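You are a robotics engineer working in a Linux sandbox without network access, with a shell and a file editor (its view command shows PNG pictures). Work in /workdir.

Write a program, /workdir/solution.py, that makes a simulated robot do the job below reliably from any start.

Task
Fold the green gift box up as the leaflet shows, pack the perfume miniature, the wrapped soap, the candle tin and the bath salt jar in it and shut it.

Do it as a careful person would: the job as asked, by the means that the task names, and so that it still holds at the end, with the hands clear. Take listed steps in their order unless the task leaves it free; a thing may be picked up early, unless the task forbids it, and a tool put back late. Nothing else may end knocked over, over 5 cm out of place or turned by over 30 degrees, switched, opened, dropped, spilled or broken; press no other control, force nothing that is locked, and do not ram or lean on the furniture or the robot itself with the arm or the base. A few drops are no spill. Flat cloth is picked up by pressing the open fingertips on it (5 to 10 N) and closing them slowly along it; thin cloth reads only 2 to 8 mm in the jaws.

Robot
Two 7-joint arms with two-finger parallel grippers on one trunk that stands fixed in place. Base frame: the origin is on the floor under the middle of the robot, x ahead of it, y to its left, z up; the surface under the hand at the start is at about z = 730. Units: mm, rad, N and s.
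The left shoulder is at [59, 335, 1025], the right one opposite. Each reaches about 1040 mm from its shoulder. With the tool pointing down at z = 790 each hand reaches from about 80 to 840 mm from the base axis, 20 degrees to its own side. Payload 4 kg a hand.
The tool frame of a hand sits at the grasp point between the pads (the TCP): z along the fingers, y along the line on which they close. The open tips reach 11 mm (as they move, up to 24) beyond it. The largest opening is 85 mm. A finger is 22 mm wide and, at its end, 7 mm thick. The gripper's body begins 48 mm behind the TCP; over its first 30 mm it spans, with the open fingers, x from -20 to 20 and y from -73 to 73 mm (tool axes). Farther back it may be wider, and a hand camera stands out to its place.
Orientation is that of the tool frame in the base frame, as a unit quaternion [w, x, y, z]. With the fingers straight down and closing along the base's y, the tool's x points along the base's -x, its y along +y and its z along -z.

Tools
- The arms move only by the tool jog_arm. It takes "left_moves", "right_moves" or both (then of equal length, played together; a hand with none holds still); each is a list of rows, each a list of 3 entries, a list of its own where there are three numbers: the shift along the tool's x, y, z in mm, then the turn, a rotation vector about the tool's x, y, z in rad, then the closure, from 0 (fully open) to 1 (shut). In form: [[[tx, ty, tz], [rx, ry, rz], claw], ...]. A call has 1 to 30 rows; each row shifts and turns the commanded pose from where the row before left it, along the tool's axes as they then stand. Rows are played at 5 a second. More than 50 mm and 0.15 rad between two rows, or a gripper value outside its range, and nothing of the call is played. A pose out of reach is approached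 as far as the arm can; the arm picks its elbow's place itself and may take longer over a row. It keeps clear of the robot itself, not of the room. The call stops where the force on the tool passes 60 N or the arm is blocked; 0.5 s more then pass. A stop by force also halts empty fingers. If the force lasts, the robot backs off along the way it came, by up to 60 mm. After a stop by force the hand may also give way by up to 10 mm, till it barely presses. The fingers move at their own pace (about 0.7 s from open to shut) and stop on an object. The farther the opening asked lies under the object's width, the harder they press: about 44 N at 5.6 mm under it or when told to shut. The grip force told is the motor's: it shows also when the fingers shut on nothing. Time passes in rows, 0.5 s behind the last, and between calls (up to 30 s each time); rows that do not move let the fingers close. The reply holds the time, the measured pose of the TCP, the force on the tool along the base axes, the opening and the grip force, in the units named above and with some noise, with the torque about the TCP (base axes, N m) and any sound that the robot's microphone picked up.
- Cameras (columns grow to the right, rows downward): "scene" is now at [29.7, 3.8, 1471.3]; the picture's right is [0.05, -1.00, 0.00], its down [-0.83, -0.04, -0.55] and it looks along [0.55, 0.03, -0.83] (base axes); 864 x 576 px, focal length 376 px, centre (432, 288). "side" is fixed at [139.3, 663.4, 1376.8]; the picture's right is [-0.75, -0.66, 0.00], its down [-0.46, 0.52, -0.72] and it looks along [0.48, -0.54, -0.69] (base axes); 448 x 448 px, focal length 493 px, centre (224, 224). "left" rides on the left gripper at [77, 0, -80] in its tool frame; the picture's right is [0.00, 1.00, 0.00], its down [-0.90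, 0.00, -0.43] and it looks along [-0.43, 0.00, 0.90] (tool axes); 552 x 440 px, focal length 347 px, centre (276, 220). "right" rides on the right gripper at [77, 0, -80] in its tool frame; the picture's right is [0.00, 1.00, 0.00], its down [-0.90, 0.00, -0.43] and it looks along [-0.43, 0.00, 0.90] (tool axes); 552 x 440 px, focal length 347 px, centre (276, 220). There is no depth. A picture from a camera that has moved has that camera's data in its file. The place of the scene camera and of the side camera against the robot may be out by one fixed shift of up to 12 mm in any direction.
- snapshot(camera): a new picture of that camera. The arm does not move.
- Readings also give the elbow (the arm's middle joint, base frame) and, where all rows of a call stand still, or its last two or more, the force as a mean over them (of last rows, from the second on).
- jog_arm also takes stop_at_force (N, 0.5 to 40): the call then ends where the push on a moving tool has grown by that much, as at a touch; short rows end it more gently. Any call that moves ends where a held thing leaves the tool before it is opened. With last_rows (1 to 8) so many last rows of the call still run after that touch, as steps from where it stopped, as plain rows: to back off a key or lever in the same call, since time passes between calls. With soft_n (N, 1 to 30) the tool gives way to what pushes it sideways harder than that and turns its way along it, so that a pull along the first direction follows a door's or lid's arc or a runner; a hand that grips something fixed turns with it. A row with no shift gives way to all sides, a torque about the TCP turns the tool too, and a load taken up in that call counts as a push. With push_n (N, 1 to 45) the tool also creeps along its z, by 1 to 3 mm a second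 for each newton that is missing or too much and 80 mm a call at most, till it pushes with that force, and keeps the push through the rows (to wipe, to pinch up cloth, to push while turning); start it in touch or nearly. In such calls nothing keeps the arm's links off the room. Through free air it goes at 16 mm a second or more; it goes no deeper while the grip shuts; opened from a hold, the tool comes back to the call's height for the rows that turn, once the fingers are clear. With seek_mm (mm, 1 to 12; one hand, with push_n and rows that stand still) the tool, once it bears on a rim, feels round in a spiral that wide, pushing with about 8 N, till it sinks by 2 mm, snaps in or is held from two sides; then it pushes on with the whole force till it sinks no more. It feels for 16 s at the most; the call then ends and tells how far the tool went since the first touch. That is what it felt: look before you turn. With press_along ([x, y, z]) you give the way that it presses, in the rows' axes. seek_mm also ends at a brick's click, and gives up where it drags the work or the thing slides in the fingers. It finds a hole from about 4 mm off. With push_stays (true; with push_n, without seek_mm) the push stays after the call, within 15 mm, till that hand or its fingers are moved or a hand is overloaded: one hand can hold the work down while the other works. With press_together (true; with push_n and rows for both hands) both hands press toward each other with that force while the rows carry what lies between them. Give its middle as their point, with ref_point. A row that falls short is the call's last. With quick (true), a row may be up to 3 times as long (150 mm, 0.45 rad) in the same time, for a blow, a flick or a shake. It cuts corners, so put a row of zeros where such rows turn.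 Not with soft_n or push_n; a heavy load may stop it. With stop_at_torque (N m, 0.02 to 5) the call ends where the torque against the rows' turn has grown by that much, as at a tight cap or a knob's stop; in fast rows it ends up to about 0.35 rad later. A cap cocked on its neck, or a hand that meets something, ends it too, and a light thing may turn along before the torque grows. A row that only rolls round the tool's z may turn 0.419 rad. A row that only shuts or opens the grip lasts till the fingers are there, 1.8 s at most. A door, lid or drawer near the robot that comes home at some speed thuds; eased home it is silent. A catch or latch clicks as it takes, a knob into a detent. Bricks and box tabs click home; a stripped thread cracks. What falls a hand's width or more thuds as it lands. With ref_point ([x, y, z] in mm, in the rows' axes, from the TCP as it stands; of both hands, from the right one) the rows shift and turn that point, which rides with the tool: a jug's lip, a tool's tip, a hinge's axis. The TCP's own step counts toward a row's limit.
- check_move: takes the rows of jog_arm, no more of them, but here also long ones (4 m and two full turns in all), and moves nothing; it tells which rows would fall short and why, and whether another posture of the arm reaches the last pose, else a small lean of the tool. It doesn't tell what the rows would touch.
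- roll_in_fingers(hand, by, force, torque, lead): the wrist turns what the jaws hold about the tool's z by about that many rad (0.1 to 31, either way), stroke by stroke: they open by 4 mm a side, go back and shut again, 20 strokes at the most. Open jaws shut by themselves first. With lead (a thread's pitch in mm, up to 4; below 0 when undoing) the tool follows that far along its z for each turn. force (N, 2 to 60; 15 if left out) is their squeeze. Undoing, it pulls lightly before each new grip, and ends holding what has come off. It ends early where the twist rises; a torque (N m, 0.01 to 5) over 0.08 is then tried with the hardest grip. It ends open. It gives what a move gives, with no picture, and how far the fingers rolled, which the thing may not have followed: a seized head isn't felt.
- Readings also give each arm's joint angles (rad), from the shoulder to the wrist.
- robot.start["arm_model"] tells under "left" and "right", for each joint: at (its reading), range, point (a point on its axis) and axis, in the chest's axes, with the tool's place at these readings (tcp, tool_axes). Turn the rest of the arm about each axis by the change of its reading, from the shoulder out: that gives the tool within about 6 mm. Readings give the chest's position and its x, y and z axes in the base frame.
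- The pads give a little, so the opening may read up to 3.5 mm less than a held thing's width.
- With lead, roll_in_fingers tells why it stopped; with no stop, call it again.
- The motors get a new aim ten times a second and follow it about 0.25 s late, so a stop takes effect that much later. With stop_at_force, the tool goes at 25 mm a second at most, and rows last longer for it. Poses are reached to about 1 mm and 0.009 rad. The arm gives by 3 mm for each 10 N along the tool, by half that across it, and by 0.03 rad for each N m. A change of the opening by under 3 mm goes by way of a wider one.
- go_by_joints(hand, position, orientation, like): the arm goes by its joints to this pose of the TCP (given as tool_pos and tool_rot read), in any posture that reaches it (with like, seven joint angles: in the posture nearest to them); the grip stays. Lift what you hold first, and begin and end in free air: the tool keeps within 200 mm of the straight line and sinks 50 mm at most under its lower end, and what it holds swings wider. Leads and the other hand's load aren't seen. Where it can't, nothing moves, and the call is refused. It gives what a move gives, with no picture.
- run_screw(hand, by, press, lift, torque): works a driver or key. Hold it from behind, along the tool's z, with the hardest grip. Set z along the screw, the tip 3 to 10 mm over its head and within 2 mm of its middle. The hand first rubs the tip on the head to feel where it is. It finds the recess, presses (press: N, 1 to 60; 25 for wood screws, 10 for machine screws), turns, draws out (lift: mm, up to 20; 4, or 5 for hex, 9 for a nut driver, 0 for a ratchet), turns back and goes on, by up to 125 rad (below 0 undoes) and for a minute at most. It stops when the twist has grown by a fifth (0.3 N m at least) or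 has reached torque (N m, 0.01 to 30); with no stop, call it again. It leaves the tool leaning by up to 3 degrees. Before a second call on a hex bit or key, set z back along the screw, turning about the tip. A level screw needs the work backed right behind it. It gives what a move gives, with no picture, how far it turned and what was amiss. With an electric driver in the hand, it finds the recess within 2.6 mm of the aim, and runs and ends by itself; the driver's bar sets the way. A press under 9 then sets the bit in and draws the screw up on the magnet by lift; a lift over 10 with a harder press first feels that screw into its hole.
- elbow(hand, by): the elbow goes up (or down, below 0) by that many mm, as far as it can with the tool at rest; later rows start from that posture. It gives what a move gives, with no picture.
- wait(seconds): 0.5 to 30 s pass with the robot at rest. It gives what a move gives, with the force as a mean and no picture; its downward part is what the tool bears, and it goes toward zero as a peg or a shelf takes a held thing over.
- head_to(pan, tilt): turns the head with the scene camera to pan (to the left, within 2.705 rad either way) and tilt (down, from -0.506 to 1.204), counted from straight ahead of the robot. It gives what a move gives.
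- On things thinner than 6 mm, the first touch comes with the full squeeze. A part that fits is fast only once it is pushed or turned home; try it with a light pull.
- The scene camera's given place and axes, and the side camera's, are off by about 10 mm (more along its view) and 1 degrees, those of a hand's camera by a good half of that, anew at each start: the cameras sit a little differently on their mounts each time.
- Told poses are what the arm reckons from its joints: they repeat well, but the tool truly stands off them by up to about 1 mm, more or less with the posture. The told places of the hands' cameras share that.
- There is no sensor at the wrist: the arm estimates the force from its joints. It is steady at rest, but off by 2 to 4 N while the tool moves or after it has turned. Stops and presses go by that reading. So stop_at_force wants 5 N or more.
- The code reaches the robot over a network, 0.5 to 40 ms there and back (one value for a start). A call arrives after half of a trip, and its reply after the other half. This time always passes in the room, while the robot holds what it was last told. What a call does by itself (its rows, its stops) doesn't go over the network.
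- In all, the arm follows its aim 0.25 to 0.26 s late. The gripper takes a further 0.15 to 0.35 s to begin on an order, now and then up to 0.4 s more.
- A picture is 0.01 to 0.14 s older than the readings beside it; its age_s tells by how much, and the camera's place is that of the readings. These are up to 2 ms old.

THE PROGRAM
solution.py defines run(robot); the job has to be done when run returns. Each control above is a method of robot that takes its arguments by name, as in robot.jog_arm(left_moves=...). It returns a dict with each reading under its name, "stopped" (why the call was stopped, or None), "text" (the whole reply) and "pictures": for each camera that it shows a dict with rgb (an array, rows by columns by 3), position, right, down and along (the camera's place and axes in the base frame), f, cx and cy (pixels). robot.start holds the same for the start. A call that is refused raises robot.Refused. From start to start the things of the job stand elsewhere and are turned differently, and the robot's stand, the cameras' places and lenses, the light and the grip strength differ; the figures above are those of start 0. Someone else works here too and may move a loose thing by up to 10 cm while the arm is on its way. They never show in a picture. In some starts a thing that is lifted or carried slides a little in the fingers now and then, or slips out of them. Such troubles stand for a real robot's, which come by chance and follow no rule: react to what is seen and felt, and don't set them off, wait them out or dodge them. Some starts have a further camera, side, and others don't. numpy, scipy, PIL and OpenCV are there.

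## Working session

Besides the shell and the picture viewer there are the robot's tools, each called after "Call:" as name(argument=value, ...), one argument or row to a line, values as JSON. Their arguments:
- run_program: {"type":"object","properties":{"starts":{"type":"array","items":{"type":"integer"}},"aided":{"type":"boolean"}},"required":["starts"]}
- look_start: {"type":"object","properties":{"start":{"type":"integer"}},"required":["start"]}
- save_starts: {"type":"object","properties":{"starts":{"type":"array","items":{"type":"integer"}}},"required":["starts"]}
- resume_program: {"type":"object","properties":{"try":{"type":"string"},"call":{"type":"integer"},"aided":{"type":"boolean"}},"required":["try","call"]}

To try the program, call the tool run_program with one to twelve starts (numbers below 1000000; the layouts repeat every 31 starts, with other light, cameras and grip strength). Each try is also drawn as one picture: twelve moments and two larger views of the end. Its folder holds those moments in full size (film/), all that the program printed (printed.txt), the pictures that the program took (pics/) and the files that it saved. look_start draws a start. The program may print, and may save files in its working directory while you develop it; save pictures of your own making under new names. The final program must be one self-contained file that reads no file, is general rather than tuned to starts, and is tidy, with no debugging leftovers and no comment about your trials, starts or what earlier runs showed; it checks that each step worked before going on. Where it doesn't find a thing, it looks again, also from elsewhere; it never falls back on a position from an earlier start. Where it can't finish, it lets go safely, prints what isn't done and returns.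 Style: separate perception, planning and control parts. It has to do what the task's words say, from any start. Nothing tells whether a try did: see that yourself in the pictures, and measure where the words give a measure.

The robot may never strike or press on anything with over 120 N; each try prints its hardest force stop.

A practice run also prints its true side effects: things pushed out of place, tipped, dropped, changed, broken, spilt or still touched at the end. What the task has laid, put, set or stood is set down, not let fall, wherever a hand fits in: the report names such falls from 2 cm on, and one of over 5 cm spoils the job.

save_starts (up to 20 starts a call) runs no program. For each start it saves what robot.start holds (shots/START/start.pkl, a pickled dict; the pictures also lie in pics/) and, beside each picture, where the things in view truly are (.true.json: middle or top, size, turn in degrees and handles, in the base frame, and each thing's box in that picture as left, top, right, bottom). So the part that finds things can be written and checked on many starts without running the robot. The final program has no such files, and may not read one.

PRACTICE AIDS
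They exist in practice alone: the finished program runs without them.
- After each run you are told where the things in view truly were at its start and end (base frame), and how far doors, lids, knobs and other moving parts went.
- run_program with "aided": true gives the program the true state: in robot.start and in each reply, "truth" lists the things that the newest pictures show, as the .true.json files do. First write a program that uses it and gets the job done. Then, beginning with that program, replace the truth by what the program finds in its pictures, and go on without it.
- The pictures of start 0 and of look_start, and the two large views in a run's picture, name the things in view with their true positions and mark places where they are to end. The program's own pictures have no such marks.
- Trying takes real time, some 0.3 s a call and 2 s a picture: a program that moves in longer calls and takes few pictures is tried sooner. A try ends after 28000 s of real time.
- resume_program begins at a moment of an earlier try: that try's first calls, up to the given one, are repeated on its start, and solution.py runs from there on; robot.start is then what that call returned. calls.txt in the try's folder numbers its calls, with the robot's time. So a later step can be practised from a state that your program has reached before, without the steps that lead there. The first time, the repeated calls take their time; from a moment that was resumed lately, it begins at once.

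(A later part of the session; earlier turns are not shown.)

```bash
cd /workdir && cat src/p0* src/p1*
```

```text
"""Fold the green gift box, pack the four goods in it and shut it.

Parts: model (the card blank and the goods), perception (cameras), planning (reach, clearance,
where to put the box and the hands), control (arm motions) and the job (steps and their checks).
Units are mm, N and degrees unless a name says otherwise.
"""
import itertools
from collections import Counter
from contextlib import suppress
from dataclasses import dataclass

import cv2
import numpy as np
from scipy.sparse import csr_matrix
from scipy.sparse.csgraph import dijkstra
from scipy.spatial import ConvexHull, cKDTree
from scipy.spatial.transform import Rotation

TABLE_Z = 730.0
HANDS = ("left", "right")
UP = np.array([0.0, 0.0, 1.0])


class Trouble(Exception):
    """A step did not go as it should."""


def vec(*values):
    return np.array(values, float)


def unit(v):
    v = np.asarray(v, float)
    return v / np.maximum(np.linalg.norm(v, axis=-1, keepdims=True), 1e-9)


def turn(axis, degrees):
    return Rotation.from_rotvec(unit(axis) * np.radians(degrees)).as_matrix()


def heading(degrees):
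    """Level unit vector at an angle from the x axis."""
    a = np.radians(degrees)
    return np.stack([np.cos(a), np.sin(a), np.zeros_like(a)], -1)


def bearing(v):
    v = np.asarray(v, float)
    return np.degrees(np.arctan2(v[..., 1], v[..., 0]))


def wrap(degrees, period=360.0):
    return (degrees + period / 2) % period - period / 2


def other(hand):
    return "right" if hand == "left" else "left"


def frame(pose):
    """Origin on the table and axes of a pose (x, y, yaw), or of an array of poses."""
    pose = np.asarray(pose, float)
    x, y = heading(pose[..., 2]), heading(pose[..., 2] + 90)
    origin = np.concatenate([pose[..., :2], np.full(pose.shape[:-1] + (1,), TABLE_Z)], -1)
    return origin, np.stack([x, y, np.broadcast_to(UP, x.shape)], -1)


def to_base(pose, points):
    origin, axes = frame(pose)
    return origin + np.asarray(points, float) @ axes.T


def to_local(pose, points):
    origin, axes = frame(pose)
    return (np.asarray(points, float) - origin) @ axes


def hull_distance(outline, points):
    """How far the points lie outside the convex hull of the outline, seen from above."""
    planes = ConvexHull(outline[:, :2]).equations
    return (points[..., :2] @ planes[:, :2].T + planes[:, 2]).max(-1)


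# ======================================================================================
# Model. Box frame: origin on the table under the floor's middle, +y toward the lid.
# ======================================================================================

CARD = 3.0


def _mirrored(half):
    return list(half) + [(-x, y) for x, y in reversed(half)]


def _panels():
    """name: (parent, point on the hinge, way from the hinge into the panel, flat outline)"""
    panels = {
        "floor": (None, None, None, _mirrored([(96.5, -76.5), (96.5, 76.5)])),
        "front wall": ("floor", (0, -76.5), (0, -1), _mirrored([(98, -114.5), (98, -76.5)])),
        "wall top": ("front wall", (0, -114.5), (0, -1), _mirrored([(98, -121.5), (98, -114.5)])),
        "inner wall": ("wall top", (0, -121.5), (0, -1), _mirrored(
            [(36, -158), (37, -161), (71, -161), (72, -158), (91, -158), (94, -121.5)])),
        "back wall": ("floor", (0, 76.5), (0, 1), _mirrored([(96.5, 76.5), (96.5, 114.5)])),
        "lid": ("back wall", (0, 114.5), (0, 1), _mirrored([(92.7, 114.5), (92.7, 258.6)])),
        "flap": ("lid", (0, 257.7), (0, 1), _mirrored([(87.4, 257.7), (75.7, 288.1)])),
    }
    for name, s in (("left", -1), ("right", 1)):
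        def sided(outline):
            return [(s * x, y) for x, y in outline]
        panels[name + " side"] = ("floor", (s * 96.5, 0), (s, 0), sided(
            [(96.5, -73.3), (134.8, -73.3), (134.8, 73.3), (96.5, 73.3)]))
        panels[name + " front ear"] = (name + " side", (0, -73.3), (0, -1), sided(
            [(99.3, -73.3), (99.3, -122.5), (123, -122.5), (132.9, -103), (132.9, -73.3)]))
        panels[name + " back ear"] = (name + " side", (0, 73.3), (0, 1), sided(
            [(99.3, 73.3), (132.9, 73.3), (132.9, 99.4), (123, 118.9), (99.3, 118.9)]))
        panels[name + " wing"] = ("lid", (s * 92, 0), (s, 0), sided(
            [(92, 120.8), (103.3, 125.6), (112.7, 136), (122.1, 154), (122.1, 240.1), (92, 251.9)]))
    return panels


PANELS = _panels()
FRONT_STRIP = ("front wall", "wall top", "inner wall")
ROLLING = FRONT_STRIP + ("back wall", "lid")    # hinges that fold in a chain
ROLLED = 75.0   # the front wall stays steeper than this only when the inner wall is down behind it


def carried_by(names):
    """Some panels, and all that hang on them."""
    names = list(names)
    for name, (parent, *_) in PANELS.items():
        if parent in names and name not in names:
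            names.append(name)
    return names


def panel_frames(angles):
    """For each panel the turn and shift that take flat points (z from mid-card) to the box frame."""
    frames = {}
    for name, (parent, hinge, way, _) in PANELS.items():
        if parent is None:
            frames[name] = np.eye(3), UP * CARD / 2
            continue
        rot, shift = frames[parent]
        fold = turn(np.cross(vec(*way, 0), UP), angles.get(name, 0.0))
        hinge = vec(*hinge, 0)
        frames[name] = rot @ fold, shift + rot @ (hinge - fold @ hinge)
    return frames


class Blank:
    """The flat card: which panel lies where, and points along the panels' edges."""

    NAMES = list(PANELS)
    CORNER, SCALE = vec(-140, -170), 2.0

    def __init__(self):
        self.map = np.full((940, 560), -1, np.int16)
        for index, name in enumerate(self.NAMES):
            outline = (np.array(PANELS[name][3]) - self.CORNER) * self.SCALE - 0.5
            cv2.fillPoly(self.map, [np.round(outline * 8).astype(np.int32)], index, shift=3)
        owner, points, normals = [], [], []
        for index, name in enumerate(self.NAMES):
            outline = np.array(PANELS[name][3], float)
            following = np.roll(outline, -1, 0)
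            spin = np.sign(np.sum(outline[:, 0] * following[:, 1] - outline[:, 1] * following[:, 0]))
            for a, b in zip(outline, following):
                length = np.linalg.norm(b - a)
                if length > 8:
                    for s in np.linspace(3, length - 3, int(length / 4)):
                        owner.append(index)
                        points.append([*(a + (b - a) * s / length), 0])
                        normals.append(spin * vec(b[1] - a[1], a[0] - b[0], 0) / length)
        self.owner, self.points, self.normals = np.array(owner), np.array(points), np.array(normals)
        self.is_cut = self.panel_at(self.points + self.normals * 0.9) < 0

    def owned_by(self, panels):
        return np.isin(self.owner, [self.NAMES.index(name) for name in panels or self.NAMES])

    def panel_at(self, flat):
        col, row = np.floor((flat[..., :2] - self.CORNER) * self.SCALE).astype(int).T
        inside = (col >= 0) & (col < self.map.shape[1]) & (row >= 0) & (row < self.map.shape[0])
        return np.where(inside, self.map[row * inside, col * inside], -1)

    def placed(self, pose, angles):
        """Turns and shifts of all panels in the base frame, in the order of NAMES."""
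        origin, axes = frame(pose)
        frames = panel_frames(angles)
        return (np.array([axes @ frames[n][0] for n in self.NAMES]),
                np.array([origin + axes @ frames[n][1] for n in self.NAMES]))

    def edges(self, pose, angles):
        rots, shifts = self.placed(pose, angles)
        return np.einsum("nij,nj->ni", rots[self.owner], self.points) + shifts[self.owner]

    def first_hit(self, rots, shifts, eye, rays):
        """Distance along each ray to the nearest panel (inf where there is none)."""
        nearest = np.full(len(rays), np.inf)
        for index, (rot, shift) in enumerate(zip(rots, shifts)):
            start, way = (eye - shift) @ rot, rays @ rot
            slope = np.where(np.abs(way[:, 2]) < 1e-6, 1e-6, way[:, 2])
            for face in (-CARD / 2, CARD / 2):
                far = (face - start[2]) / slope
                hit = (far > 0) & (self.panel_at(start + way * far[:, None]) == index)
                nearest = np.where(hit, np.minimum(nearest, far), nearest)
        return nearest


BLANK = Blank()

# Colours as ((red - green) / red, (red - blue) / red) with the table taken as neutral.
CREAM, WOOD = (0.04, 0.125), (0.15, 0.31)


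@dataclass(frozen=True)
class Good:
    """One thing to pack. Its frame lies under the middle of its label, +y along its length."""
    name: str
    size: tuple     # width, length and height of the body
    label: tuple    # width and length of the cream label on top
    colour: tuple   # of the top round the label
    is_round: bool
    slot: tuple     # its place in the box
    cap: float = 0  # how far a cap stands out at one end

    @property
    def outline(self):
        """Size of the space to keep the fingers out of."""
        return self.size[0], self.size[1] + 2 * self.cap, 40


GOODS = (
    Good("perfume miniature", (40, 48, 22), (31, 27), (0.25, 0.71), False, (-42, 28), 19),
    Good("wrapped soap", (42, 62, 22), (32, 30), (0.29, 0.23), False, (42, 28)),
    Good("candle tin", (47, 47, 25), (40, 40), (0.0, 0.0), True, (-45, -27)),
    Good("bath salt jar", (41, 41, 26), (33, 33), (0.28, -0.3), True, (47, -27)),
)
BOARD = (170.0, 200.0, 8.0)
LEAFLET = (420.0, 193.0, 265.0)
LEAFLET_SLOPE = 0.7     # how far its face recedes for each mm of height
DRAWING_PITCH, DRAWING_ROWS = 136.0, (45.0, 117.0, 188.0)

TIP = 24.0      # shut fingertips beyond the grasp point
WRIST = 309.5   # wrist's middle behind the grasp point
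CAMERA_PLACE, CAMERA_VIEW = vec(77, 0, -80 - TIP), vec(-0.43, 0, 0.9)     # from the shut fingertips


def hand_balls(opening=0.0):
    """Balls (x, y, z, radius) in the tool frame that wrap a hand up to its wrist."""
    balls = [(0, 0, -90, 42), (0, 0, -130, 44), (0, 0, -175, 46), (0, 0, -220, 46), (0, 0, -265, 46),
             (0, 0, -WRIST, 50), (-40, 0, -103, 21)]
    for s in (-1, 1):
        balls += [(0, s * (opening / 2 + 3), 14, 11), (0, s * (opening / 2 + 3), -3, 13),
                  (0, s * (opening / 2 + 4), -24, 20), (0, s * (22 + opening / 4), -46, 22),
                  (0, s * (42 + opening / 8), -63, 22), (82, s * 24, -99, 23)]
    return np.array(balls, float)
```

```bash
cd /workdir && cat src/p2*
```

```text
# ======================================================================================
# Perception
# ======================================================================================

class Camera:
    """What is learnt about one camera: its colour cast and the error of its told place."""

    def __init__(self, name):
        self.name = name
        self.gains = None
        self.mount = np.zeros(6)    # shift (mm) and turn (degrees) in the camera's own axes
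        self.spread = vec(12, 12, 15, 1.2, 1.2, 1.2) if name == "scene" else vec(7, 7, 7, 0.8, 0.8, 0.8)

    def balance(self, rgb):
        """Take the white table, the largest bright area, as neutral."""
        pixels = rgb[::3, ::3].reshape(-1, 3) + 1.0
        pixels = pixels[(pixels[:, 1] < 1.4 * pixels[:, 0]) & (pixels.max(1) < 254)]
        pixels = pixels[pixels.sum(1) >= np.percentile(pixels.sum(1), 60)]
        self.gains = np.median(pixels[:, 1:2] / pixels, 0)


class View:
    """One picture, with the balls of the robot that may hide things in it."""

    def __init__(self, camera, picture, balls):
        self.camera, self.balls = camera, balls
        if camera.gains is None:
            camera.balance(picture["rgb"])
        self.rgb = (picture["rgb"] * camera.gains).astype(np.float32)
        self.told_eye = np.array(picture["position"], float)
        told = np.stack([picture["right"], picture["down"], picture["along"]], 1)
        self.told_axes = Rotation.from_matrix(told).as_matrix()
        self.f, self.centre = picture["f"], vec(picture["cx"], picture["cy"]) - 0.5
        self.size = vec(*self.rgb.shape[1::-1])
        self.green = self.rgb[..., 1] - self.rgb[..., 0]
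        self.light = self.rgb[..., 1] + self.rgb[..., 0] + 16

    def place(self, mount=None):
        mount = self.camera.mount if mount is None else mount
        return (self.told_eye + self.told_axes @ mount[:3],
                self.told_axes @ Rotation.from_rotvec(np.radians(mount[3:])).as_matrix())

    def project(self, points, mount=None):
        eye, axes = self.place(mount)
        local = (points - eye) @ axes
        return self.centre + self.f * local[..., :2] / np.maximum(local[..., 2:], 1.0)

    def rays(self, pixels):
        flat = (pixels - self.centre) / self.f
        return unit(np.concatenate([flat, np.ones_like(flat[..., :1])], -1)) @ self.place()[1].T

    def on_level(self, pixels, z):
        eye, rays = self.place()[0], self.rays(pixels)
        return eye + rays * (z - eye[2]) / np.minimum(rays[..., 2:], -1e-3)

    def shows(self, points, margin=4):
        """Whether points lie in the picture and are not hidden by the robot."""
        pixels, eye = self.project(points), self.place()[0]
        seen = np.all((pixels > margin) & (pixels < self.size - 1 - margin), -1)
        reach, rays = np.linalg.norm(points - eye, axis=-1), unit(points - eye)
        for *middle, radius in self.balls:
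            offset = middle - eye
            span = offset @ offset
            if span > (radius + 12) ** 2:
                along = rays @ offset
                seen &= (along < 0) | (along > reach) | (span - along ** 2 > (radius + 3) ** 2)
        return seen

    def sample(self, image, pixels):
        grid = pixels.reshape(-1, pixels.shape[-2], 2).astype(np.float32)
        values = cv2.remap(image, grid, None, cv2.INTER_LINEAR, borderMode=cv2.BORDER_REPLICATE)
        return values.reshape(pixels.shape[:-1] + image.shape[2:])

    def from_above(self, middle, half, step, z):
        """The picture laid on a level plane: colours, where they are valid, and each cell's place."""
        ticks = np.arange(-half, half + step / 2, step)
        x, y = np.meshgrid(middle[0] + ticks, middle[1] + ticks)
        points = np.stack([x, y, np.full_like(x, z)], -1)
        return self.sample(self.rgb, self.project(points)), self.shows(points, 0), points


def greenness(rgb):
    """About 1 on the card and 0 on everything that is not green."""
    red, green, blue = np.moveaxis(rgb, -1, 0)
    return np.clip((green - np.maximum(red, blue - 3)) / (green + 12) / 0.1 - 0.6, 0, 1)


def likeness(rgb, colour, tolerance):
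    """1 where the hue is that of the colour, falling to 0 at the tolerance."""
    red = rgb[..., :1] + 4
    miss = np.linalg.norm((rgb[..., :1] - rgb[..., 1:]) / red - colour, axis=-1)
    return np.clip(2 - 2 * miss / tolerance, 0, 1) * (rgb.max(-1) > 45)


def patch(size, yaw, step, half, is_round=False):
    """Picture (0..1) of a centred rectangle or disc."""
    ticks = np.arange(-half, half + 1) * step
    cells = np.stack([*np.meshgrid(ticks, ticks), np.zeros((len(ticks),) * 2)], -1)
    x, y = cells @ heading(yaw), cells @ heading(yaw + 90)
    outside = np.hypot(x, y) - size[0] / 2 if is_round else np.maximum(abs(x) - size[0] / 2, abs(y) - size[1] / 2)
    return np.clip(0.5 - outside / step, 0, 1)


def match(image, valid, template):
    """How well a 0..1 image fits a signed template at each cell, from -1 to 1."""
    signed = np.where(valid, 2 * image - 1, 0).astype(np.float32)
    kernel = (template / np.abs(template).sum()).astype(np.float32)
    return cv2.filter2D(signed, -1, kernel, borderType=cv2.BORDER_CONSTANT)


def best_of(yaws, scores_at, points):
    """(score, pose) of the best cell at the best yaw."""
    found = []
    for yaw in yaws:
        scores = scores_at(yaw)
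        cell = np.unravel_index(np.argmax(scores), scores.shape)
        found.append((float(scores[cell]), vec(*points[cell][:2], yaw)))
    return max(found, key=lambda f: f[0])


def find_board(view):
    """(score, pose) of the wooden board, with the goods on it counted as part of it."""
    step = 4.0
    rgb, valid, points = view.from_above(vec(600, 0), 600, step, TABLE_Z + BOARD[2])
    wood = likeness(rgb, WOOD, 0.2)
    laden = np.max([wood] + [likeness(rgb, good.colour, 0.3) for good in GOODS if any(good.colour)], 0)
    table = likeness(rgb, (0, 0), 0.15) * (rgb[..., 1] > 0.6 * np.percentile(rgb[valid][:, 1], 75))

    def scores_at(yaw):
        board = patch(BOARD, yaw, step, 42)
        around = patch(np.add(BOARD, 40), yaw, step, 42) - board
        return (match(laden, valid, board) + (match(table, valid, around) - match(wood, valid, around)) / 2) / 2
    return best_of(np.arange(0, 180, 4), scores_at, points)


def find_leaflet(view):
    """(score, pose) of the leaflet, from the grid of its green drawings."""
    green = greenness(view.rgb)
    _, _, stats, middles = cv2.connectedComponentsWithStats((green > 0.5).astype(np.uint8))
    blobs = view.on_level(middles[1:][stats[1:, cv2.CC_STAT_AREA] > 40], TABLE_Z + DRAWING_ROWS[0])

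    def on_face(columns, heights):
        return [(c * DRAWING_PITCH, z * LEAFLET_SLOPE - LEAFLET[1] / 2, z) for c in columns for z in heights]
    drawn = on_face((-1, 0, 1), DRAWING_ROWS + DRAWING_ROWS[:1])
    bare = on_face((-2, -0.5, 0.5, 2), DRAWING_ROWS) + on_face((-1, 0, 1), (-5, 80))
    found = [(0.0, None)]
    for (a, b), column in itertools.product(itertools.permutations(blobs, 2), (-0.5, 0.5)):
        if abs(np.linalg.norm(b - a) - DRAWING_PITCH) < 25:
            yaw = bearing(b - a)
            middle = (a + b) / 2 - frame((0, 0, yaw))[1] @ on_face([column], DRAWING_ROWS[:1])[0]
            pose = vec(*middle[:2], yaw)
            if to_local(pose, view.place()[0])[1] < 0:
                good, bad = (view.sample(green, view.project(to_base(pose, p))).mean() for p in (drawn, bare))
                found.append((good - bad, pose))
    return max(found, key=lambda f: f[0])


def find_table(view, seeds, blank):
    """Points of bare table: the even, neutral areas that lie among the seeds or touch the blank."""
    step = 4.0
    rgb, valid, points = view.from_above(vec(600, 100), 500, step, TABLE_Z)
    rgb = cv2.medianBlur(np.ascontiguousarray(rgb), 5)
    light = np.log(cv2.GaussianBlur(rgb.mean(-1), (0, 0), 1.0) + 1)
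    slope = np.hypot(*np.gradient(light))
    even = valid & (slope < 0.006) & (likeness(rgb, (0, 0), 0.12) > 0.5)
    even = cv2.erode(even.astype(np.uint8), np.ones((3, 3), np.uint8))
    _, labels = cv2.connectedComponents(even, connectivity=4)
    outside = hull_distance(seeds, points)
    inner = (outside < -25) & (even > 0)
    usual = np.median(light[inner])
    inner |= (hull_distance(blank, points) < 12) & (even > 0)
    chosen = np.isin(labels, labels[inner & (light > usual - 0.08)]) & (light > usual - 0.15)
    return points[chosen & (outside < 220)]


def find_good(view, good, middle, half, foot_z, step=1.0):
    """(score, pose) of a good standing on a level at foot_z, by its label and the colour round it."""
    rgb, valid, points = view.from_above(middle, half + 35, step, foot_z + good.size[2])
    pale, cream = likeness(rgb, np.divide(CREAM, 2), 0.2), likeness(rgb, CREAM, 0.13)
    colour = likeness(rgb, good.colour, 0.25 if any(good.colour) else 0.13) * (1 - cream)

    def scores_at(yaw):
        label, top, halo = (patch(size, yaw, step, int(42 / step), good.is_round)
                            for size in (good.label, good.size, np.add(good.size, 10)))
        scores = (match(pale if any(good.colour) else cream, valid, label) + match(colour, valid, top - label)) / 2
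        if not any(good.colour):    # in strong light bare metal and label look alike
            scores = np.maximum(scores, np.minimum(match(pale, valid, top), -match(pale, valid, halo - top)))
        return scores - 1 + match(np.ones_like(pale), valid, top)
    return best_of([0] if good.is_round else np.arange(0, 180, 3 * step), scores_at, points)


def search_box(view, angles):
    """(score, pose) of the box, roughly, by its green shape."""
    step, size, middle = 4.0, 90, vec(550, 80)
    rgb, valid, points = view.from_above(middle, 650, step, TABLE_Z + CARD)
    green, eye = greenness(rgb), view.place()[0]

    def scores_at(yaw):
        shape = np.zeros((2 * size + 1,) * 2, np.uint8)
        for name, rot, shift in zip(BLANK.NAMES, *BLANK.placed(vec(*middle[:2], yaw), angles)):
            corners = np.array(PANELS[name][3]) @ rot[:, :2].T + shift
            corners = eye + (corners - eye) * (TABLE_Z + CARD - eye[2]) / (corners[:, 2:] - eye[2])
            cells = (corners[:, :2] - middle[:2]) / step + size
            cv2.fillPoly(shape, [np.round(cells).astype(np.int32)], 1)
        ring = cv2.dilate(shape, np.ones((13, 13), np.uint8)) - shape
        return match(green, valid, shape / shape.sum() - ring / ring.sum())
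    return best_of(np.arange(-180, 180, 5), scores_at, points)


class Outline:
    """The points of the model at which a view should show green end."""

    def __init__(self, view, pose, angles, panels=None):
        self.view = view
        rots, shifts = BLANK.placed(pose, angles)
        eye = view.place()[0]
        rot, shift = rots[BLANK.owner], shifts[BLANK.owner]
        middle = np.einsum("nij,nj->ni", rot, BLANK.points) + shift
        outward = np.einsum("nij,nj->ni", rot, BLANK.normals)
        facing = np.sum(unit(eye - middle) * rot[:, :, 2], 1)
        face = np.sign(facing)[:, None] * CARD / 2
        points = middle + face * rot[:, :, 2]
        pixels = view.project(points)
        along = unit(view.project(points + np.cross(outward, rot[:, :, 2])) - pixels)
        normals = along[:, ::-1] * [1, -1]
        beyond = points + outward - face * rot[:, :, 2] * (np.sum(outward * (eye - middle), 1) > 0)[:, None]
        normals *= np.sign(np.sum(normals * (view.project(beyond) - pixels), 1))[:, None]
        reach = np.linalg.norm(points - eye, axis=1)
        rim = np.sum(normals * (view.project(middle - face * rot[:, :, 2]) - pixels), 1)
        inner = BLANK.first_hit(rots, shifts, eye, view.rays(pixels - 2 * normals))
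        own = BLANK.first_hit(rots, shifts, eye, unit(points - outward - eye))
        behind = [BLANK.first_hit(rots, shifts, eye, view.rays(pixels + (np.maximum(rim, 0)[:, None] + d) * normals))
                  for d in (2, 4)]
        shows_end = np.isinf(behind).all(0) & (np.abs(facing) > 0.12) & (BLANK.is_cut | (rim < 0.3))
        shows_rim = BLANK.is_cut & (rim > 2.0) & (behind[0] > reach + 6)
        keep = (view.shows(points) & (own > reach - 3) & np.isfinite(inner) & (shows_end | shows_rim)
                & BLANK.owned_by(panels))
        self.kept, self.owner, self.flat = keep, BLANK.owner[keep], (BLANK.points + face * UP)[keep]
        self.pixels, self.normals, self.scale = pixels[keep], normals[keep], reach[keep] / view.f

    def measure(self, span):
        """Look within span (mm) across each point for the end of green; set `targets` and `found`."""
        self.found, self.targets = np.zeros(len(self.pixels), bool), self.pixels
        if not len(self.pixels):
            return self
        limit = np.maximum(span / self.scale, 1.5)
        steps = np.arange(-np.ceil(limit.max()) - 3, np.ceil(limit.max()) + 3.1, 0.5)
        line = self.pixels[:, None] + steps[None, :, None] * self.normals[:, None]
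        beside = (self.normals[:, ::-1] * [1, -1])[:, None] * 1.5
        green, light = (sum(self.view.sample(image, line + k * beside) for k in (-1, 0, 1))
                        for image in (self.view.green, self.view.light))
        drop = green[:, :-4] - green[:, 4:]
        hue = green / light
        inside, outside, offsets = hue[:, :-10], hue[:, 10:], steps[5:-5]
        fit = (inside > 0.13) & (outside < 0.62 * inside) & (np.abs(offsets) <= limit[:, None])
        merit = np.where(fit, drop[:, 3:-3] * (1 - 0.4 * (offsets / limit[:, None]) ** 2), 0)
        best = np.argmax(merit, 1)
        rows = np.arange(len(best))
        around = np.maximum(drop[rows[:, None], best[:, None] + np.arange(7)], 0)
        around = np.maximum(around - 0.4 * around[:, 3:4], 0)
        offset = offsets[best] + 0.5 * (around @ np.arange(-3, 4)) / np.maximum(around.sum(1), 1e-6)
        self.found = merit[rows, best] > 12
        self.targets = self.pixels + offset[:, None] * self.normals
        return self

    def misses(self, rots, shifts, mount=None):
        """Distances (pixels) from the found edges to the model's."""
        points = np.einsum("nij,nj->ni", rots[self.owner], self.flat) + shifts[self.owner]
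        return np.sum((self.view.project(points, mount) - self.targets) * self.normals, 1)[self.found]


def fit_box(views, pose, angles, free=(), cameras=(), panels=None, spans=(8, 4, 2, 1.5)):
    """Refine the pose, the hinges named in `free` and the mounts of `cameras` on the edges in the views."""
    pose, angles = np.array(pose, float), dict(angles)
    start = np.concatenate([pose, [angles.get(n, 0.0) for n in free], np.zeros(6 * len(cameras))])
    spread = np.concatenate([[40, 40, 20], np.full(len(free), 12.0)] + [c.spread for c in cameras])

    def unpack(x):
        mounts = dict(zip(cameras, x[3 + len(free):].reshape(-1, 6)))
        return x[:3], {**angles, **dict(zip(free, x[3:]))}, mounts

    def residuals(x):
        at, folds, mounts = unpack(x)
        rots, shifts = BLANK.placed(at, folds)
        return np.concatenate([o.misses(rots, shifts, mounts.get(o.view.camera)) for o in outlines])

    x = np.concatenate([start[:3 + len(free)]] + [c.mount for c in cameras])
    for span in spans:
        outlines = [Outline(view, pose, angles, panels).measure(span) for view in views]
        width = np.concatenate([np.maximum(span / 3 / o.scale[o.found], 0.5) for o in outlines])
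        if len(width) < 20:
            break
        miss = residuals(x)
        slopes = np.stack([(residuals(x + step) - miss) / 0.02 for step in np.eye(len(x)) * 0.02], 1)
        change = np.zeros(len(x))
        for _ in range(8):
            weight = 1 / (1 + ((miss + slopes @ change) / width) ** 2) / 2
            normal = slopes.T @ (slopes * weight[:, None]) + np.diag(spread ** -2.0)
            change = -np.linalg.solve(normal, slopes.T @ (weight * miss) + (x - start) / spread ** 2)
        x = x + change
        pose, angles, mounts = unpack(x)
        for camera, mount in mounts.items():
            camera.mount = mount
    return pose, angles, [Outline(view, pose, angles).measure(1.5) for view in views]


def agreement(outlines, panels=None):
    """How many of the expected edge points were found, and how many were expected."""
    found = np.concatenate([o.found[BLANK.owned_by(panels)[o.kept]] for o in outlines])
    return int(found.sum()), len(found)


def fits(outlines, panels=None, part=0.6):
    found, expected = agreement(outlines, panels)
    return found >= part * expected


def merit(outlines):
    found, expected = agreement(outlines)
    return found - 0.8 * (expected - found)


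def scan_hinges(views, pose, angles, names, values, span):
    """The best of several settings of some hinges."""
    return max(({**angles, **dict(zip(names, value))} for value in values),
               key=lambda setting: merit([Outline(view, pose, setting).measure(span) for view in views]))


def search_hinges(views, pose, angles, moved):
    """(pose, angles, outlines) when the hinges in `moved` may stand at any angle."""
    still = [name for name in PANELS if name not in carried_by(moved)]
    pose = fit_box(views, pose, angles, panels=still, spans=(16, 10, 6, 3, 2))[0]
    chain = [name for name in moved if name in ROLLING]
    if chain:
        folds = itertools.product((0, 12, 24, 36, 50, 68, 90), *[(0, 48, 90)] * (len(chain) - 1))
        angles = scan_hinges(views, pose, angles, chain, folds, 8)
    for name in moved:
        near = angles.get(name, 0)
        values = near + np.arange(-24, 25, 3) if chain else np.arange(-48 if "ear" in name else 0, 140, 4)
        angles = scan_hinges(views, pose, angles, [name], sorted(values[:, None], key=lambda v: abs(v - near)), 3)
    return fit_box(views, pose, angles, moved, spans=(4, 2, 1.5))


class Box:
    """What is known of the box: its pose and the angles of its hinges."""

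    def __init__(self):
        self.pose, self.angles, self.unseen = None, {}, []

    def height(self):
        return BLANK.edges(self.pose, self.angles)[:, 2].max() - TABLE_Z

    def track(self, views, moved=()):
        """Follow the box in new views, with the hinges in `moved` free; tells whether it fits them."""
        result = fit_box(views, self.pose, self.angles, moved, spans=(10, 6, 3, 2, 1.5))
        if not all(fits(result[2], panels, 0.7) for panels in [None] + [[name] for name in moved]):
            result = max(result, search_hinges(views, self.pose, self.angles, moved), key=lambda r: merit(r[2]))
        if not fits(result[2]) or agreement(result[2])[0] < 40:
            return False
        self.pose, self.angles, outlines = result
        if self.angles.get("front wall", 0) > ROLLED:
            self.angles.update(dict.fromkeys(FRONT_STRIP, 90))
        self.unseen = [name for name in moved if agreement(outlines, carried_by([name]))[0] < 7]
        return True
```

```bash
cd /workdir && cat src/p3*
```

```text
# ======================================================================================
# Planning. A hand's pose is the place of its shut fingertips and its axes.
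# ======================================================================================

SHOULDERS = {"left": vec(59, 335, 1025), "right": vec(59, -335, 1025)}
UPPER_ARM, FOREARM = 420.0, 314.0
AWKWARD, IMPOSSIBLE = 1.7, 50.0
GRASP_HEIGHT = 3.0
SHUT_BALLS = hand_balls() - [0, 0, TIP, 0]
OUTER_BALLS = SHUT_BALLS[[0, 2, 5, 7, 12, 18]]


def hand_axes(camera, toward=0.0, lean=0.0):
    """Axes of a hand with its camera to one bearing and its top leaning toward another."""
    upright = np.stack([heading(camera), -heading(camera + 90.0), -UP], 1)
    return turn(heading(toward + 90.0), lean) @ upright


PARKED = {"left": (vec(330, 410, 950), hand_axes(-25)), "right": (vec(330, -410, 950), hand_axes(25))}


def split_axes(axes):
    """The reverse of hand_axes: the camera's bearing and the lean as a rotation vector."""
    across = np.cross(-UP, axes[:, 2])
    lean = unit(across) * np.arcsin(min(np.linalg.norm(across), 1.0))
    return bearing(Rotation.from_rotvec(-lean).apply(axes[:, 0].copy())), lean


def balls_at(tips, axes, balls=SHUT_BALLS):
    return tips[..., None, :] + np.einsum("...ij,bj->...bi", axes, balls[:, :3])


def hands_gap(tips_a, axes_a, tips_b, axes_b):
    apart = balls_at(tips_a, axes_a)[..., None, :] - balls_at(tips_b, axes_b)[..., None, :, :]
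    return (np.linalg.norm(apart, axis=-1) - SHUT_BALLS[:, 3:] - SHUT_BALLS[:, 3]).min((-1, -2))


def excess(value, easy, limit):
    """Cost that grows from 0 at `easy` to 1 at `limit` and leaps beyond."""
    part = np.maximum((value - easy) / (limit - easy), 0)
    return part ** 2 + IMPOSSIBLE * (part > 1)


def forearm_at(hand, tips, axes):
    """Three points from the wrist toward the elbow, with the elbow up."""
    wrist = tips - axes[..., 2] * (TIP + WRIST)
    span = wrist - SHOULDERS[hand]
    reach, along = np.linalg.norm(span, axis=-1, keepdims=True), unit(span)
    upper = (UPPER_ARM ** 2 - FOREARM ** 2 + reach ** 2) / (2 * reach)
    rise = np.sqrt(np.maximum(UPPER_ARM ** 2 - upper ** 2, 0))
    back = unit(along * (upper - reach) + unit(UP - along * along[..., 2:]) * rise)
    return np.stack([wrist + back * length for length in (0, 95, 190)], -2)


def posture(hand, forearm, axes):
    """Reach (mm), wrist bend and wrist roll (degrees) of an arm."""
    forward = unit(forearm[..., 0, :] - forearm[..., 1, :])
    bend = np.degrees(np.arccos(np.clip(np.sum(forward * axes[..., 2], -1), -1, 1)))
    hinge = np.cross(forward, axes[..., 2])
    roll = np.degrees(np.arctan2(np.sum(hinge * axes[..., 0], -1), -np.sum(hinge * axes[..., 1], -1)))
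    return np.linalg.norm(forearm[..., 0, :] - SHOULDERS[hand], axis=-1), bend, roll


def crowding(left, right):
    """Cost of two forearms that are near each other or crossed."""
    apart = np.min([np.sum((left[..., i, :] - right[..., j, :]) ** 2, -1) for i in range(3) for j in range(3)], 0)
    between = (left - right)[..., 0, :2]
    aside = [np.sum(between * unit((arm[..., 0, :] - SHOULDERS[hand])[..., 1::-1]) * [-1, 1], -1)
             for hand, arm in zip(HANDS, (left, right))]
    return excess(np.sqrt(apart), 165, 112) + excess(np.maximum(*aside), 70, 10)


@dataclass
class Block:
    """Something to keep clear of: a cuboid on the table whose -y face may lean back."""
    pose: np.ndarray
    size: tuple
    slope: float = 0.0

    def gap(self, points):
        x, y, z = np.moveaxis(to_local(self.pose, points), -1, 0)
        before = (self.slope * z - self.size[1] / 2 - y) / np.hypot(1, self.slope)
        outside = np.stack([abs(x) - self.size[0] / 2, np.maximum(before, y - self.size[1] / 2), z - self.size[2]])
        return np.linalg.norm(np.maximum(outside, 0), axis=0) + np.minimum(outside.max(0), 0)

    def corners(self):
        return to_base(self.pose, [(x * self.size[0] / 2, y * self.size[1] / 2, 0) for x in (-1, 1) for y in (-1, 1)])


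def walls(pose):
    """The standing walls of the open box."""
    return [Block(vec(*to_base(pose, (x, y, 0))[:2], pose[2]), (*size, 41)) for x, y, size in (
        (0, -73, (196, 10)), (-96.5, 0, (3, 150)), (96.5, 0, (3, 150)), (-72, 72, (48, 5)), (72, 72, (48, 5)))]


class Room:
    """The things round the box, and the part of the table that is known to be there."""

    BORNE = vec(*[(x, y, 0) for x in (-90, 90) for y in (-72, 225)])

    def __init__(self):
        self.blocks = {"trunk": Block(vec(0, 0, 0), (260, 500, 900))}
        self.table = np.empty((0, 3))

    def add(self, name, block):
        self.blocks[name] = block
        self.note_table(block.corners())

    def note_table(self, points):
        points = np.concatenate([self.table, points])
        self.table = points[ConvexHull(points[:, :2]).vertices]

    def gap(self, points, ignore=None):
        return np.min([block.gap(points) for name, block in self.blocks.items() if name != ignore], 0)

    def over_edge(self, points):
        return hull_distance(self.table, points)

    def strain(self, hand, tips, axes, ignore=None):
        """Cost of a hand's pose: reach, wrist angles and nearness to things."""
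        reach, bend, roll = posture(hand, forearm_at(hand, tips, axes), axes)
        gap = (self.gap(balls_at(tips, axes, OUTER_BALLS), ignore) - OUTER_BALLS[:, 3]).min(-1)
        return (excess(reach, 620, 720) + excess(reach, 370, 280) + excess(bend, 38, 16) + excess(bend, 95, 112)
                + excess(abs(roll), 120, 158) + excess(gap, 35, 8))


def glide(room, hand, start, end):
    """Tips and axes from one pose to another, turning whichever way round is easier on the wrist."""
    (first, first_lean), (last, last_lean) = split_axes(start[1]), split_axes(end[1])
    short = wrap(last - first)

    def poses(swing, count):
        leans = Rotation.from_rotvec(np.linspace(first_lean, last_lean, count)).as_matrix()
        return np.linspace(start[0], end[0], count), leans @ [hand_axes(c) for c in np.linspace(first, first + swing, count)]
    swing = min((short, short - np.copysign(360, short)),
                key=lambda swing: room.strain(hand, *poses(swing, 25)).mean() + abs(swing) / 1000)
    turned = np.radians(abs(swing)) + np.linalg.norm(last_lean - first_lean)
    return lambda count: poses(swing, count + 1), int(max(np.linalg.norm(end[0] - start[0]) / 44, turned / 0.135)) + 1


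def transit(room, starts, ends):
    """Paths for both hands from one pair of poses to another, clear of each other and of the room."""
    def apart(poses, hand, distance):
        wrists = {h: tip - axes[:, 2] * 150 for h, (tip, axes) in poses.items()}
        return poses[hand][0] + unit((wrists[hand] - wrists[other(hand)]) * [1, 1, 0]) * distance, poses[hand][1]

    def homeward(poses, hand, distance):
        way = PARKED[hand][0] - poses[hand][0]
        return poses[hand][0] + unit(way) * min(distance, np.linalg.norm(way)), poses[hand][1]

    def together(firsts, lasts):
        glides = {hand: glide(room, hand, firsts[hand], lasts[hand]) for hand in HANDS}
        count = max(count for _, count in glides.values())
        return {hand: poses(count) for hand, (poses, _) in glides.items()}

    def cost(legs):
        left, right = ([np.concatenate([leg[hand][part] for leg in legs]) for part in (0, 1)] for hand in HANDS)
        costs = (excess(hands_gap(*left, *right), 35, 5) + room.strain("left", *left) + room.strain("right", *right)
                 + crowding(forearm_at("left", *left), forearm_at("right", *right)))
        return costs.max() + costs.sum() / 30 + len(costs) / 100

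    options = []
    for dodge, distance in [(apart, 0), (apart, 60), (apart, 130), (homeward, 100), (homeward, 220), (homeward, 600)]:
        first, last = ({hand: dodge(poses, hand, distance) for hand in HANDS} for poses in (starts, ends))
        ways_out = [together(starts, first), together(last, ends)] if distance else []
        for halfway in [[]] + [[{hand: last[hand], other(hand): first[other(hand)]}] for hand in HANDS]:
            stops = [first] + halfway + [last]
            options.append(ways_out[:1] + [together(*pair) for pair in zip(stops, stops[1:])] + ways_out[1:])
    legs = min(options, key=cost)
    return {hand: [pose for leg in legs for pose in list(zip(*leg[hand]))[1:]] for hand in HANDS}


def viewpoint(room, hand, target, distance, turns):
    """The easiest pose from which the hand's camera looks at a target; `turns` are counted from the arm's way."""
    ahead = bearing(target - SHOULDERS[hand])
    poses = []
    for swing, lean in itertools.product(turns, (0, 10, 20, 30, 40)):
        axes = hand_axes(ahead + swing, ahead + 180, lean)
        poses.append((target - axes @ (CAMERA_PLACE + CAMERA_VIEW * distance), axes, lean / 60))
    return min(poses, key=lambda pose: room.strain(hand, *pose[:2]) + pose[2])[:2]


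def spread_out(poses, points):
    """Box-frame points (any shape) at each of many box poses."""
    origins, frames = frame(poses)
    return np.einsum("pij,...j->p...i", frames, points) + origins.reshape(-1, *[1] * (points.ndim - 1), 3)


class Role:
    """The ways in which one hand can play its part: for each, its key poses in the box frame and a cost."""

    def __init__(self, ways, costs=None, farthest=1200):
        self.tips = np.array([[tip for tip, _ in way] for way in ways], float)
        self.axes = np.array([[axes for _, axes in way] for way in ways])
        self.costs = np.zeros(len(ways)) if costs is None else np.array(costs, float)
        self.farthest = farthest

    def keep(self, which):
        self.tips, self.axes, self.costs = self.tips[which], self.axes[which], self.costs[which]

    def at(self, room, hand, poses):
        """For each box pose and way: the cost, and the forearm's places."""
        tips, axes = spread_out(poses, self.tips), np.einsum("pij,nkjl->pnkil", frame(poses)[1], self.axes)
        lever = np.linalg.norm((tips[..., 0, :] - SHOULDERS[hand])[..., :2], axis=-1)
        return (room.strain(hand, tips, axes).max(-1) + self.costs + excess(lever, self.farthest - 170, self.farthest),
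                forearm_at(hand, tips, axes))


def working(tips, options):
    """Passing the tips with one attitude. An option is (camera, toward, lean, shift of the tips, cost)."""
    return Role([[(np.add(tip, shift), hand_axes(*attitude)) for tip in tips] for *attitude, shift, _ in options],
                [option[-1] for option in options])


def upright(tips, cameras):
    return working(tips, [(camera, 0, 0, 0, 0) for camera in cameras])


def edge_on(tips, outward, play, most_twist):
    """Pushing at a card's edge: the hand may turn or lean along the edge, and shift along it."""
    attitudes = [(0, 0, 0), (-most_twist, 0, 0.3), (most_twist, 0, 0.3), (0, -14, 0.4), (0, 14, 0.4)]
    return working(tips, [(outward + side + twist, outward + 90, lean, heading(outward + 90) * shift,
                           cost + abs(shift) / 200) for side in (0, 180) for twist, lean, cost in attitudes
                          for shift in {0, -play, play}])


def holding(spots, angles, farthest):
    """Pressing on one of the spots at any lean that clears the standing panels; a far hand can't press hard."""
    leans = [(0, 0), *itertools.product(range(0, 360, 45), (14, 27))]
    options = list(itertools.product(enumerate(spots), range(0, 360, 45), leans))
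    role = Role([[((*spot, CARD + lean / 6), hand_axes(camera, toward, lean))]
                 for (_, spot), camera, (toward, lean) in options],
                [0.15 * rank + lean / 150 for (rank, _), _, (_, lean) in options], farthest)
    edges = to_local((0, 0, 0), BLANK.edges((0, 0, 0), angles)[::3])
    edges = np.concatenate([edges[edges[:, 2] > 12], [(0, 0, -999)]])
    gap = cKDTree(edges).query(balls_at(role.tips[:, 0], role.axes[:, 0]))[0] - SHUT_BALLS[:, 3]
    role.costs += excess(gap.min(1), 16, 4)
    return role


@dataclass
class Stance:
    """Which hand does what in a step: its key poses in the box frame."""
    cost: float
    worker: str
    keys: dict


class Step:
    """One step of the leaflet: the hinge angles that it should leave, the least that will do, and the hands' parts."""

    def __init__(self, picture, name, motion, where, leaves, goal, worker, helper=None):
        self.name, self.motion, self.where, self.leaves, self.goal = name, motion, where, leaves, goal
        self.picture, self.worker, self.helper = picture, worker, helper
        if helper:
            gap = hands_gap(worker.tips[:, None], worker.axes[:, None], helper.tips, helper.axes).min(-1)
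            aside = np.abs(np.cross(unit(worker.tips[:, 0] - worker.tips[:, -1])[:, None],
                                    worker.tips[:, None, 0] - helper.tips[:, 0])[..., 2])
            pairs = excess(gap, 38, 8) + helper.costs + (motion == "raise_flap") * excess(aside, 0, 60)
            useful = (pairs < 1.3).any(0)
            self.pairs = (pairs - helper.costs)[:, useful]
            helper.keep(useful)

    def choices(self, room, poses):
        """The likeliest choices at each box pose: costs, and for each the hand, its way and the helper's way."""
        costs, choices, rows = [], [], np.arange(len(poses))[:, None]
        for number, hand in enumerate(HANDS):
            cost, arm = self.worker.at(room, hand, poses)
            if self.motion == "pack":
                cost = cost + room.strain(hand, to_base(room.blocks["board"].pose, UP * 90), PARKED[hand][1])
            way = helper_way = np.indices(cost.shape)[1]
            if self.helper:
                helper_cost, helper_arm = self.helper.at(room, other(hand), poses)
                cost = (cost[:, :, None] + helper_cost[:, None] + self.pairs).reshape(len(poses), -1)
                best = np.argpartition(cost, min(80, cost.shape[1] - 1))[:, :80]
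                way, helper_way = np.unravel_index(best, self.pairs.shape)
                arms = {hand: arm[rows, way], other(hand): helper_arm[rows, helper_way]}
                cost = cost[rows, best] + crowding(**arms).max(-1)
            costs.append(cost)
            choices.append(np.stack([np.full_like(way, number), way, helper_way], -1))
        return np.concatenate(costs, 1), np.concatenate(choices, 1)

    def stance(self, room, pose):
        costs, choices = self.choices(room, pose[None])
        hand, way, helper_way = choices[0, np.argmin(costs)]
        keys = {HANDS[hand]: list(zip(self.worker.tips[way], self.worker.axes[way]))}
        if self.helper:
            keys[HANDS[1 - hand]] = list(zip(self.helper.tips[helper_way], self.helper.axes[helper_way]))
        return Stance(costs.min(), HANDS[hand], keys)


def leaflet_steps():
    """The steps in the leaflet's order."""
    steps, angles, sides = [], {}, (("left", -1), ("right", 1))

    def add(picture, name, motion, where, leaves, goal, worker, spots=None):
        angles.update(leaves)
        helper = spots and holding(spots, angles, {"roll_wall": 710, "raise_flap": 790}.get(motion, 1200))
        steps.append(Step(picture, name, motion, where, leaves, goal, worker, helper))

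    def add_flap(picture, name, hinge, outward, length, leaves, goal, spots):
        tips = [vec(*hinge, 0) + heading(outward) * out + UP * z for out, z in ((length + 22, 1), (-16, 10))]
        add(picture, name, "raise_flap", (heading(outward), length), leaves, {name: goal},
            edge_on(tips, outward, 30, 30), spots)

    for side, s in sides:
        leaves = {side + " side": 89, side + " front ear": -38, side + " back ear": -38}
        add_flap(2, side + " side", (s * 96.5, 0), 90 - s * 90, 38.5, leaves, 83, [(-s * 5, 0), (-s * 30, 0), (-s * 52, 0)])
    ear_options = [(camera, toward, lean, 0, lean / 40 + camera % 180 / 600) for camera in range(0, 360, 90)
                   for toward, lean in ((0, 0), (0, 12), (90, 12), (180, 12), (270, 12))]
    for (side, sx), (end, sy) in itertools.product(sides, (("back", 1), ("front", -1))):
        name = f"{side} {end} ear"
        tips = [(sx * 140, sy * 70, 10), (sx * 96, sy * 112, 12), (sx * 68, sy * 52, 16)]
        add(3, name, "swing_ear", (sx, sy), {name: 93 if sy > 0 else 85}, {name: 85 if sy > 0 else 70},
            working(tips, ear_options), [(-sx * 5, -sy * 10), (-sx * 40, -sy * 35)])
    add(4, "front wall", "roll_wall", (), dict.fromkeys(FRONT_STRIP, 90), {"front wall": ROLLED},
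        edge_on([(0, -180, 1), (0, -88, 65), (0, -40, 4)], 270, 0, 8), [(0, 35), (0, 52), (-35, 45), (35, 45)])
    add(5, "tabs", "lock_wall", (), dict.fromkeys(FRONT_STRIP, 90), {"front wall": ROLLED}, upright([(0, -62, 5), (0, -73, 42)], (0, 180)))
    for side, s in sides:
        add_flap(6, side + " wing", (s * 92, 196), 90 - s * 90, 29.5, {side + " wing": 95}, 87,
                 [(-s * 5, 196), (-s * 30, 196), (-s * 52, 196)])
    add_flap(6, "flap", (0, 257.7), 90, 30, {"flap": 52}, 42, [(0, 165), (0, 145), (0, 125)])
    add(6.5, "goods", "pack", (), {}, {}, upright([(x, y, 10) for x in (-42, 42) for y in (-27, 28)], range(0, 360, 90)))
    back = [((0, 300, 1), 0), ((0, 160, 120), 20), ((0, 118, 8), 20), ((0, 82, 25), 16), ((0, 72, 42), 0)]
    front = [((2, -22, 5), 10)] * 3 + [((0, -87, 8), 28), ((0, -72, 45), 3)]
    twists = (0, -15, 15, -30, 30)
    steps.append(Step(7, "lid", "shut_lid", (), {"back wall": 88, "lid": 93, "flap": 86},
                      {"back wall": 80, "lid": 82},
                      Role([[(tip, hand_axes(90, 90, lean)) for tip, lean in back]]),
                      Role([[(tip, hand_axes(270 + twist, 270, lean)) for tip, lean in front] for twist in twists],
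                           [abs(twist) / 50 for twist in twists])))
    return steps


def due(steps):
    """The steps that may come next: those of the first one's picture in the leaflet."""
    return [step for step in steps if step.picture == steps[0].picture]


def pose_costs(room, steps, poses):
    """For each box pose, the cost of going on there; steps that need the box moved again count as AWKWARD."""
    total, alive = np.zeros(len(poses)), np.ones(len(poses), bool)
    for number, (_, group) in enumerate(itertools.groupby(steps, lambda step: step.picture)):
        group = list(group)
        costs = np.full((len(group), len(poses)), AWKWARD)
        for first in range(0, alive.sum(), 200):
            chunk = np.flatnonzero(alive)[first:first + 200]
            costs[:, chunk] = [step.choices(room, poses[chunk])[0].min(1) for step in group]
        total += np.minimum(costs, AWKWARD).sum(0) + (number == 0) * costs.min(0)
        alive &= costs.max(0) < AWKWARD
    return total


def plan_grasp(room, good, place, foot_z, box_pose, neighbours):
    """(hand, its pose at the good, its axes at the slot in the box frame), for the least strain."""
    tip = vec(*place[:2], foot_z + GRASP_HEIGHT)
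    slot = to_base(box_pose, (*good.slot, CARD + GRASP_HEIGHT))
    cameras = np.arange(0, 360, 15) if good.is_round else place[2] + vec(90, 270)
    options = []
    for hand in HANDS:
        def at_good(camera):
            fingers = tip + np.outer((-1, 1), heading(camera + 90)) * (good.size[0] / 2 + 14) + UP * 12
            gap = min([block.gap(fingers).min() for block in neighbours] + [99]) - 12
            return room.strain(hand, tip, hand_axes(camera), ignore="board") + excess(gap, 12, -6)

        def at_slot(camera):
            return room.strain(hand, slot, hand_axes(box_pose[2] + camera))
        pick, put = min(cameras, key=at_good), min((90, 270) if good.is_round else (0, 180), key=at_slot)
        options.append((at_good(pick) + at_slot(put), hand, (tip, hand_axes(pick)), hand_axes(put)))
    return min(options, key=lambda option: option[0])[1:]


def slide_route(room, pose, angles, steps):
    """Where to slide the box for the steps: (gain, hand, its grip on a standing side, box poses on the way)."""
    ticks = [np.arange(-400, 401, 20.0)] * 2 + [np.arange(-210, 211, 10.0)]
    ticks = [t[(t == 0) | ((t + at > low) & (t + at < high))] + at
             for t, at, low, high in zip(ticks, pose, (280, -200, -999), (720, 420, 999))]
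    shape = tuple(map(len, ticks))
    poses = np.stack(np.meshgrid(*ticks, indexing="ij"), -1).reshape(-1, 3)
    start = np.argmin(np.abs(poses - pose).sum(1))
    outline = to_local(pose, BLANK.edges(pose, angles)[BLANK.is_cut][::5]) * [1, 1, 0]
    gap = room.gap(spread_out(poses, outline)).min(1)
    hazard = excess(gap, 35, min(8, gap[start] - 1)) + excess(room.over_edge(poses), -60, 0)
    index = np.arange(len(poses)).reshape(shape)
    padded = np.pad(index, 1, constant_values=-1)
    links = []
    for move in itertools.product((0, 1, 2), repeat=3):
        ends = padded[tuple(slice(m, m + n) for m, n in zip(move, shape))]
        links.append(np.stack([index, ends])[:, (ends >= 0) & (ends != index)])
    first, second = np.concatenate(links, 1)
    lengths = np.linalg.norm((poses[first] - poses[second]) * [1, 1, 3], axis=1)
    routes = []
    for hand, (side, s), camera in itertools.product(HANDS, (("left", -1), ("right", 1)), (90, 270)):
        if 70 < angles.get(side + " side", 0) < 105:
            grip = upright([(s * 96.5, 0, 12)], [camera])
            cost = hazard + grip.at(room, hand, poses)[0][:, 0]
            free = (cost[first] < IMPOSSIBLE) & (cost[second] < IMPOSSIBLE)
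            graph = csr_matrix(((lengths * (1 + cost[second]))[free], (first[free], second[free])), (len(poses),) * 2)
            routes.append((hand, grip, *dijkstra(graph, indices=start, return_predecessors=True)))
    if not routes:
        return 0.0, None, None, []
    effort = np.array([route[2] for route in routes]) / 1200
    borne = room.over_edge(spread_out(poses, room.BORNE)).max(1) < 3
    goals = np.flatnonzero((np.isfinite(effort.min(0)) & borne & (gap > 25)) | (index.ravel() == start))
    totals = pose_costs(room, steps, poses[goals]) + effort.min(0)[goals]
    way = [goals[np.argmin(totals)]]
    hand, grip, _, previous = routes[np.argmin(effort[:, way[0]])]
    while way[-1] != start:
        way.append(previous[way[-1]])
    gain = pose_costs(room, steps, pose[None])[0] - totals.min()
    return gain, hand, (grip.tips[0, 0], grip.axes[0, 0]), poses[way[::-1]]
```

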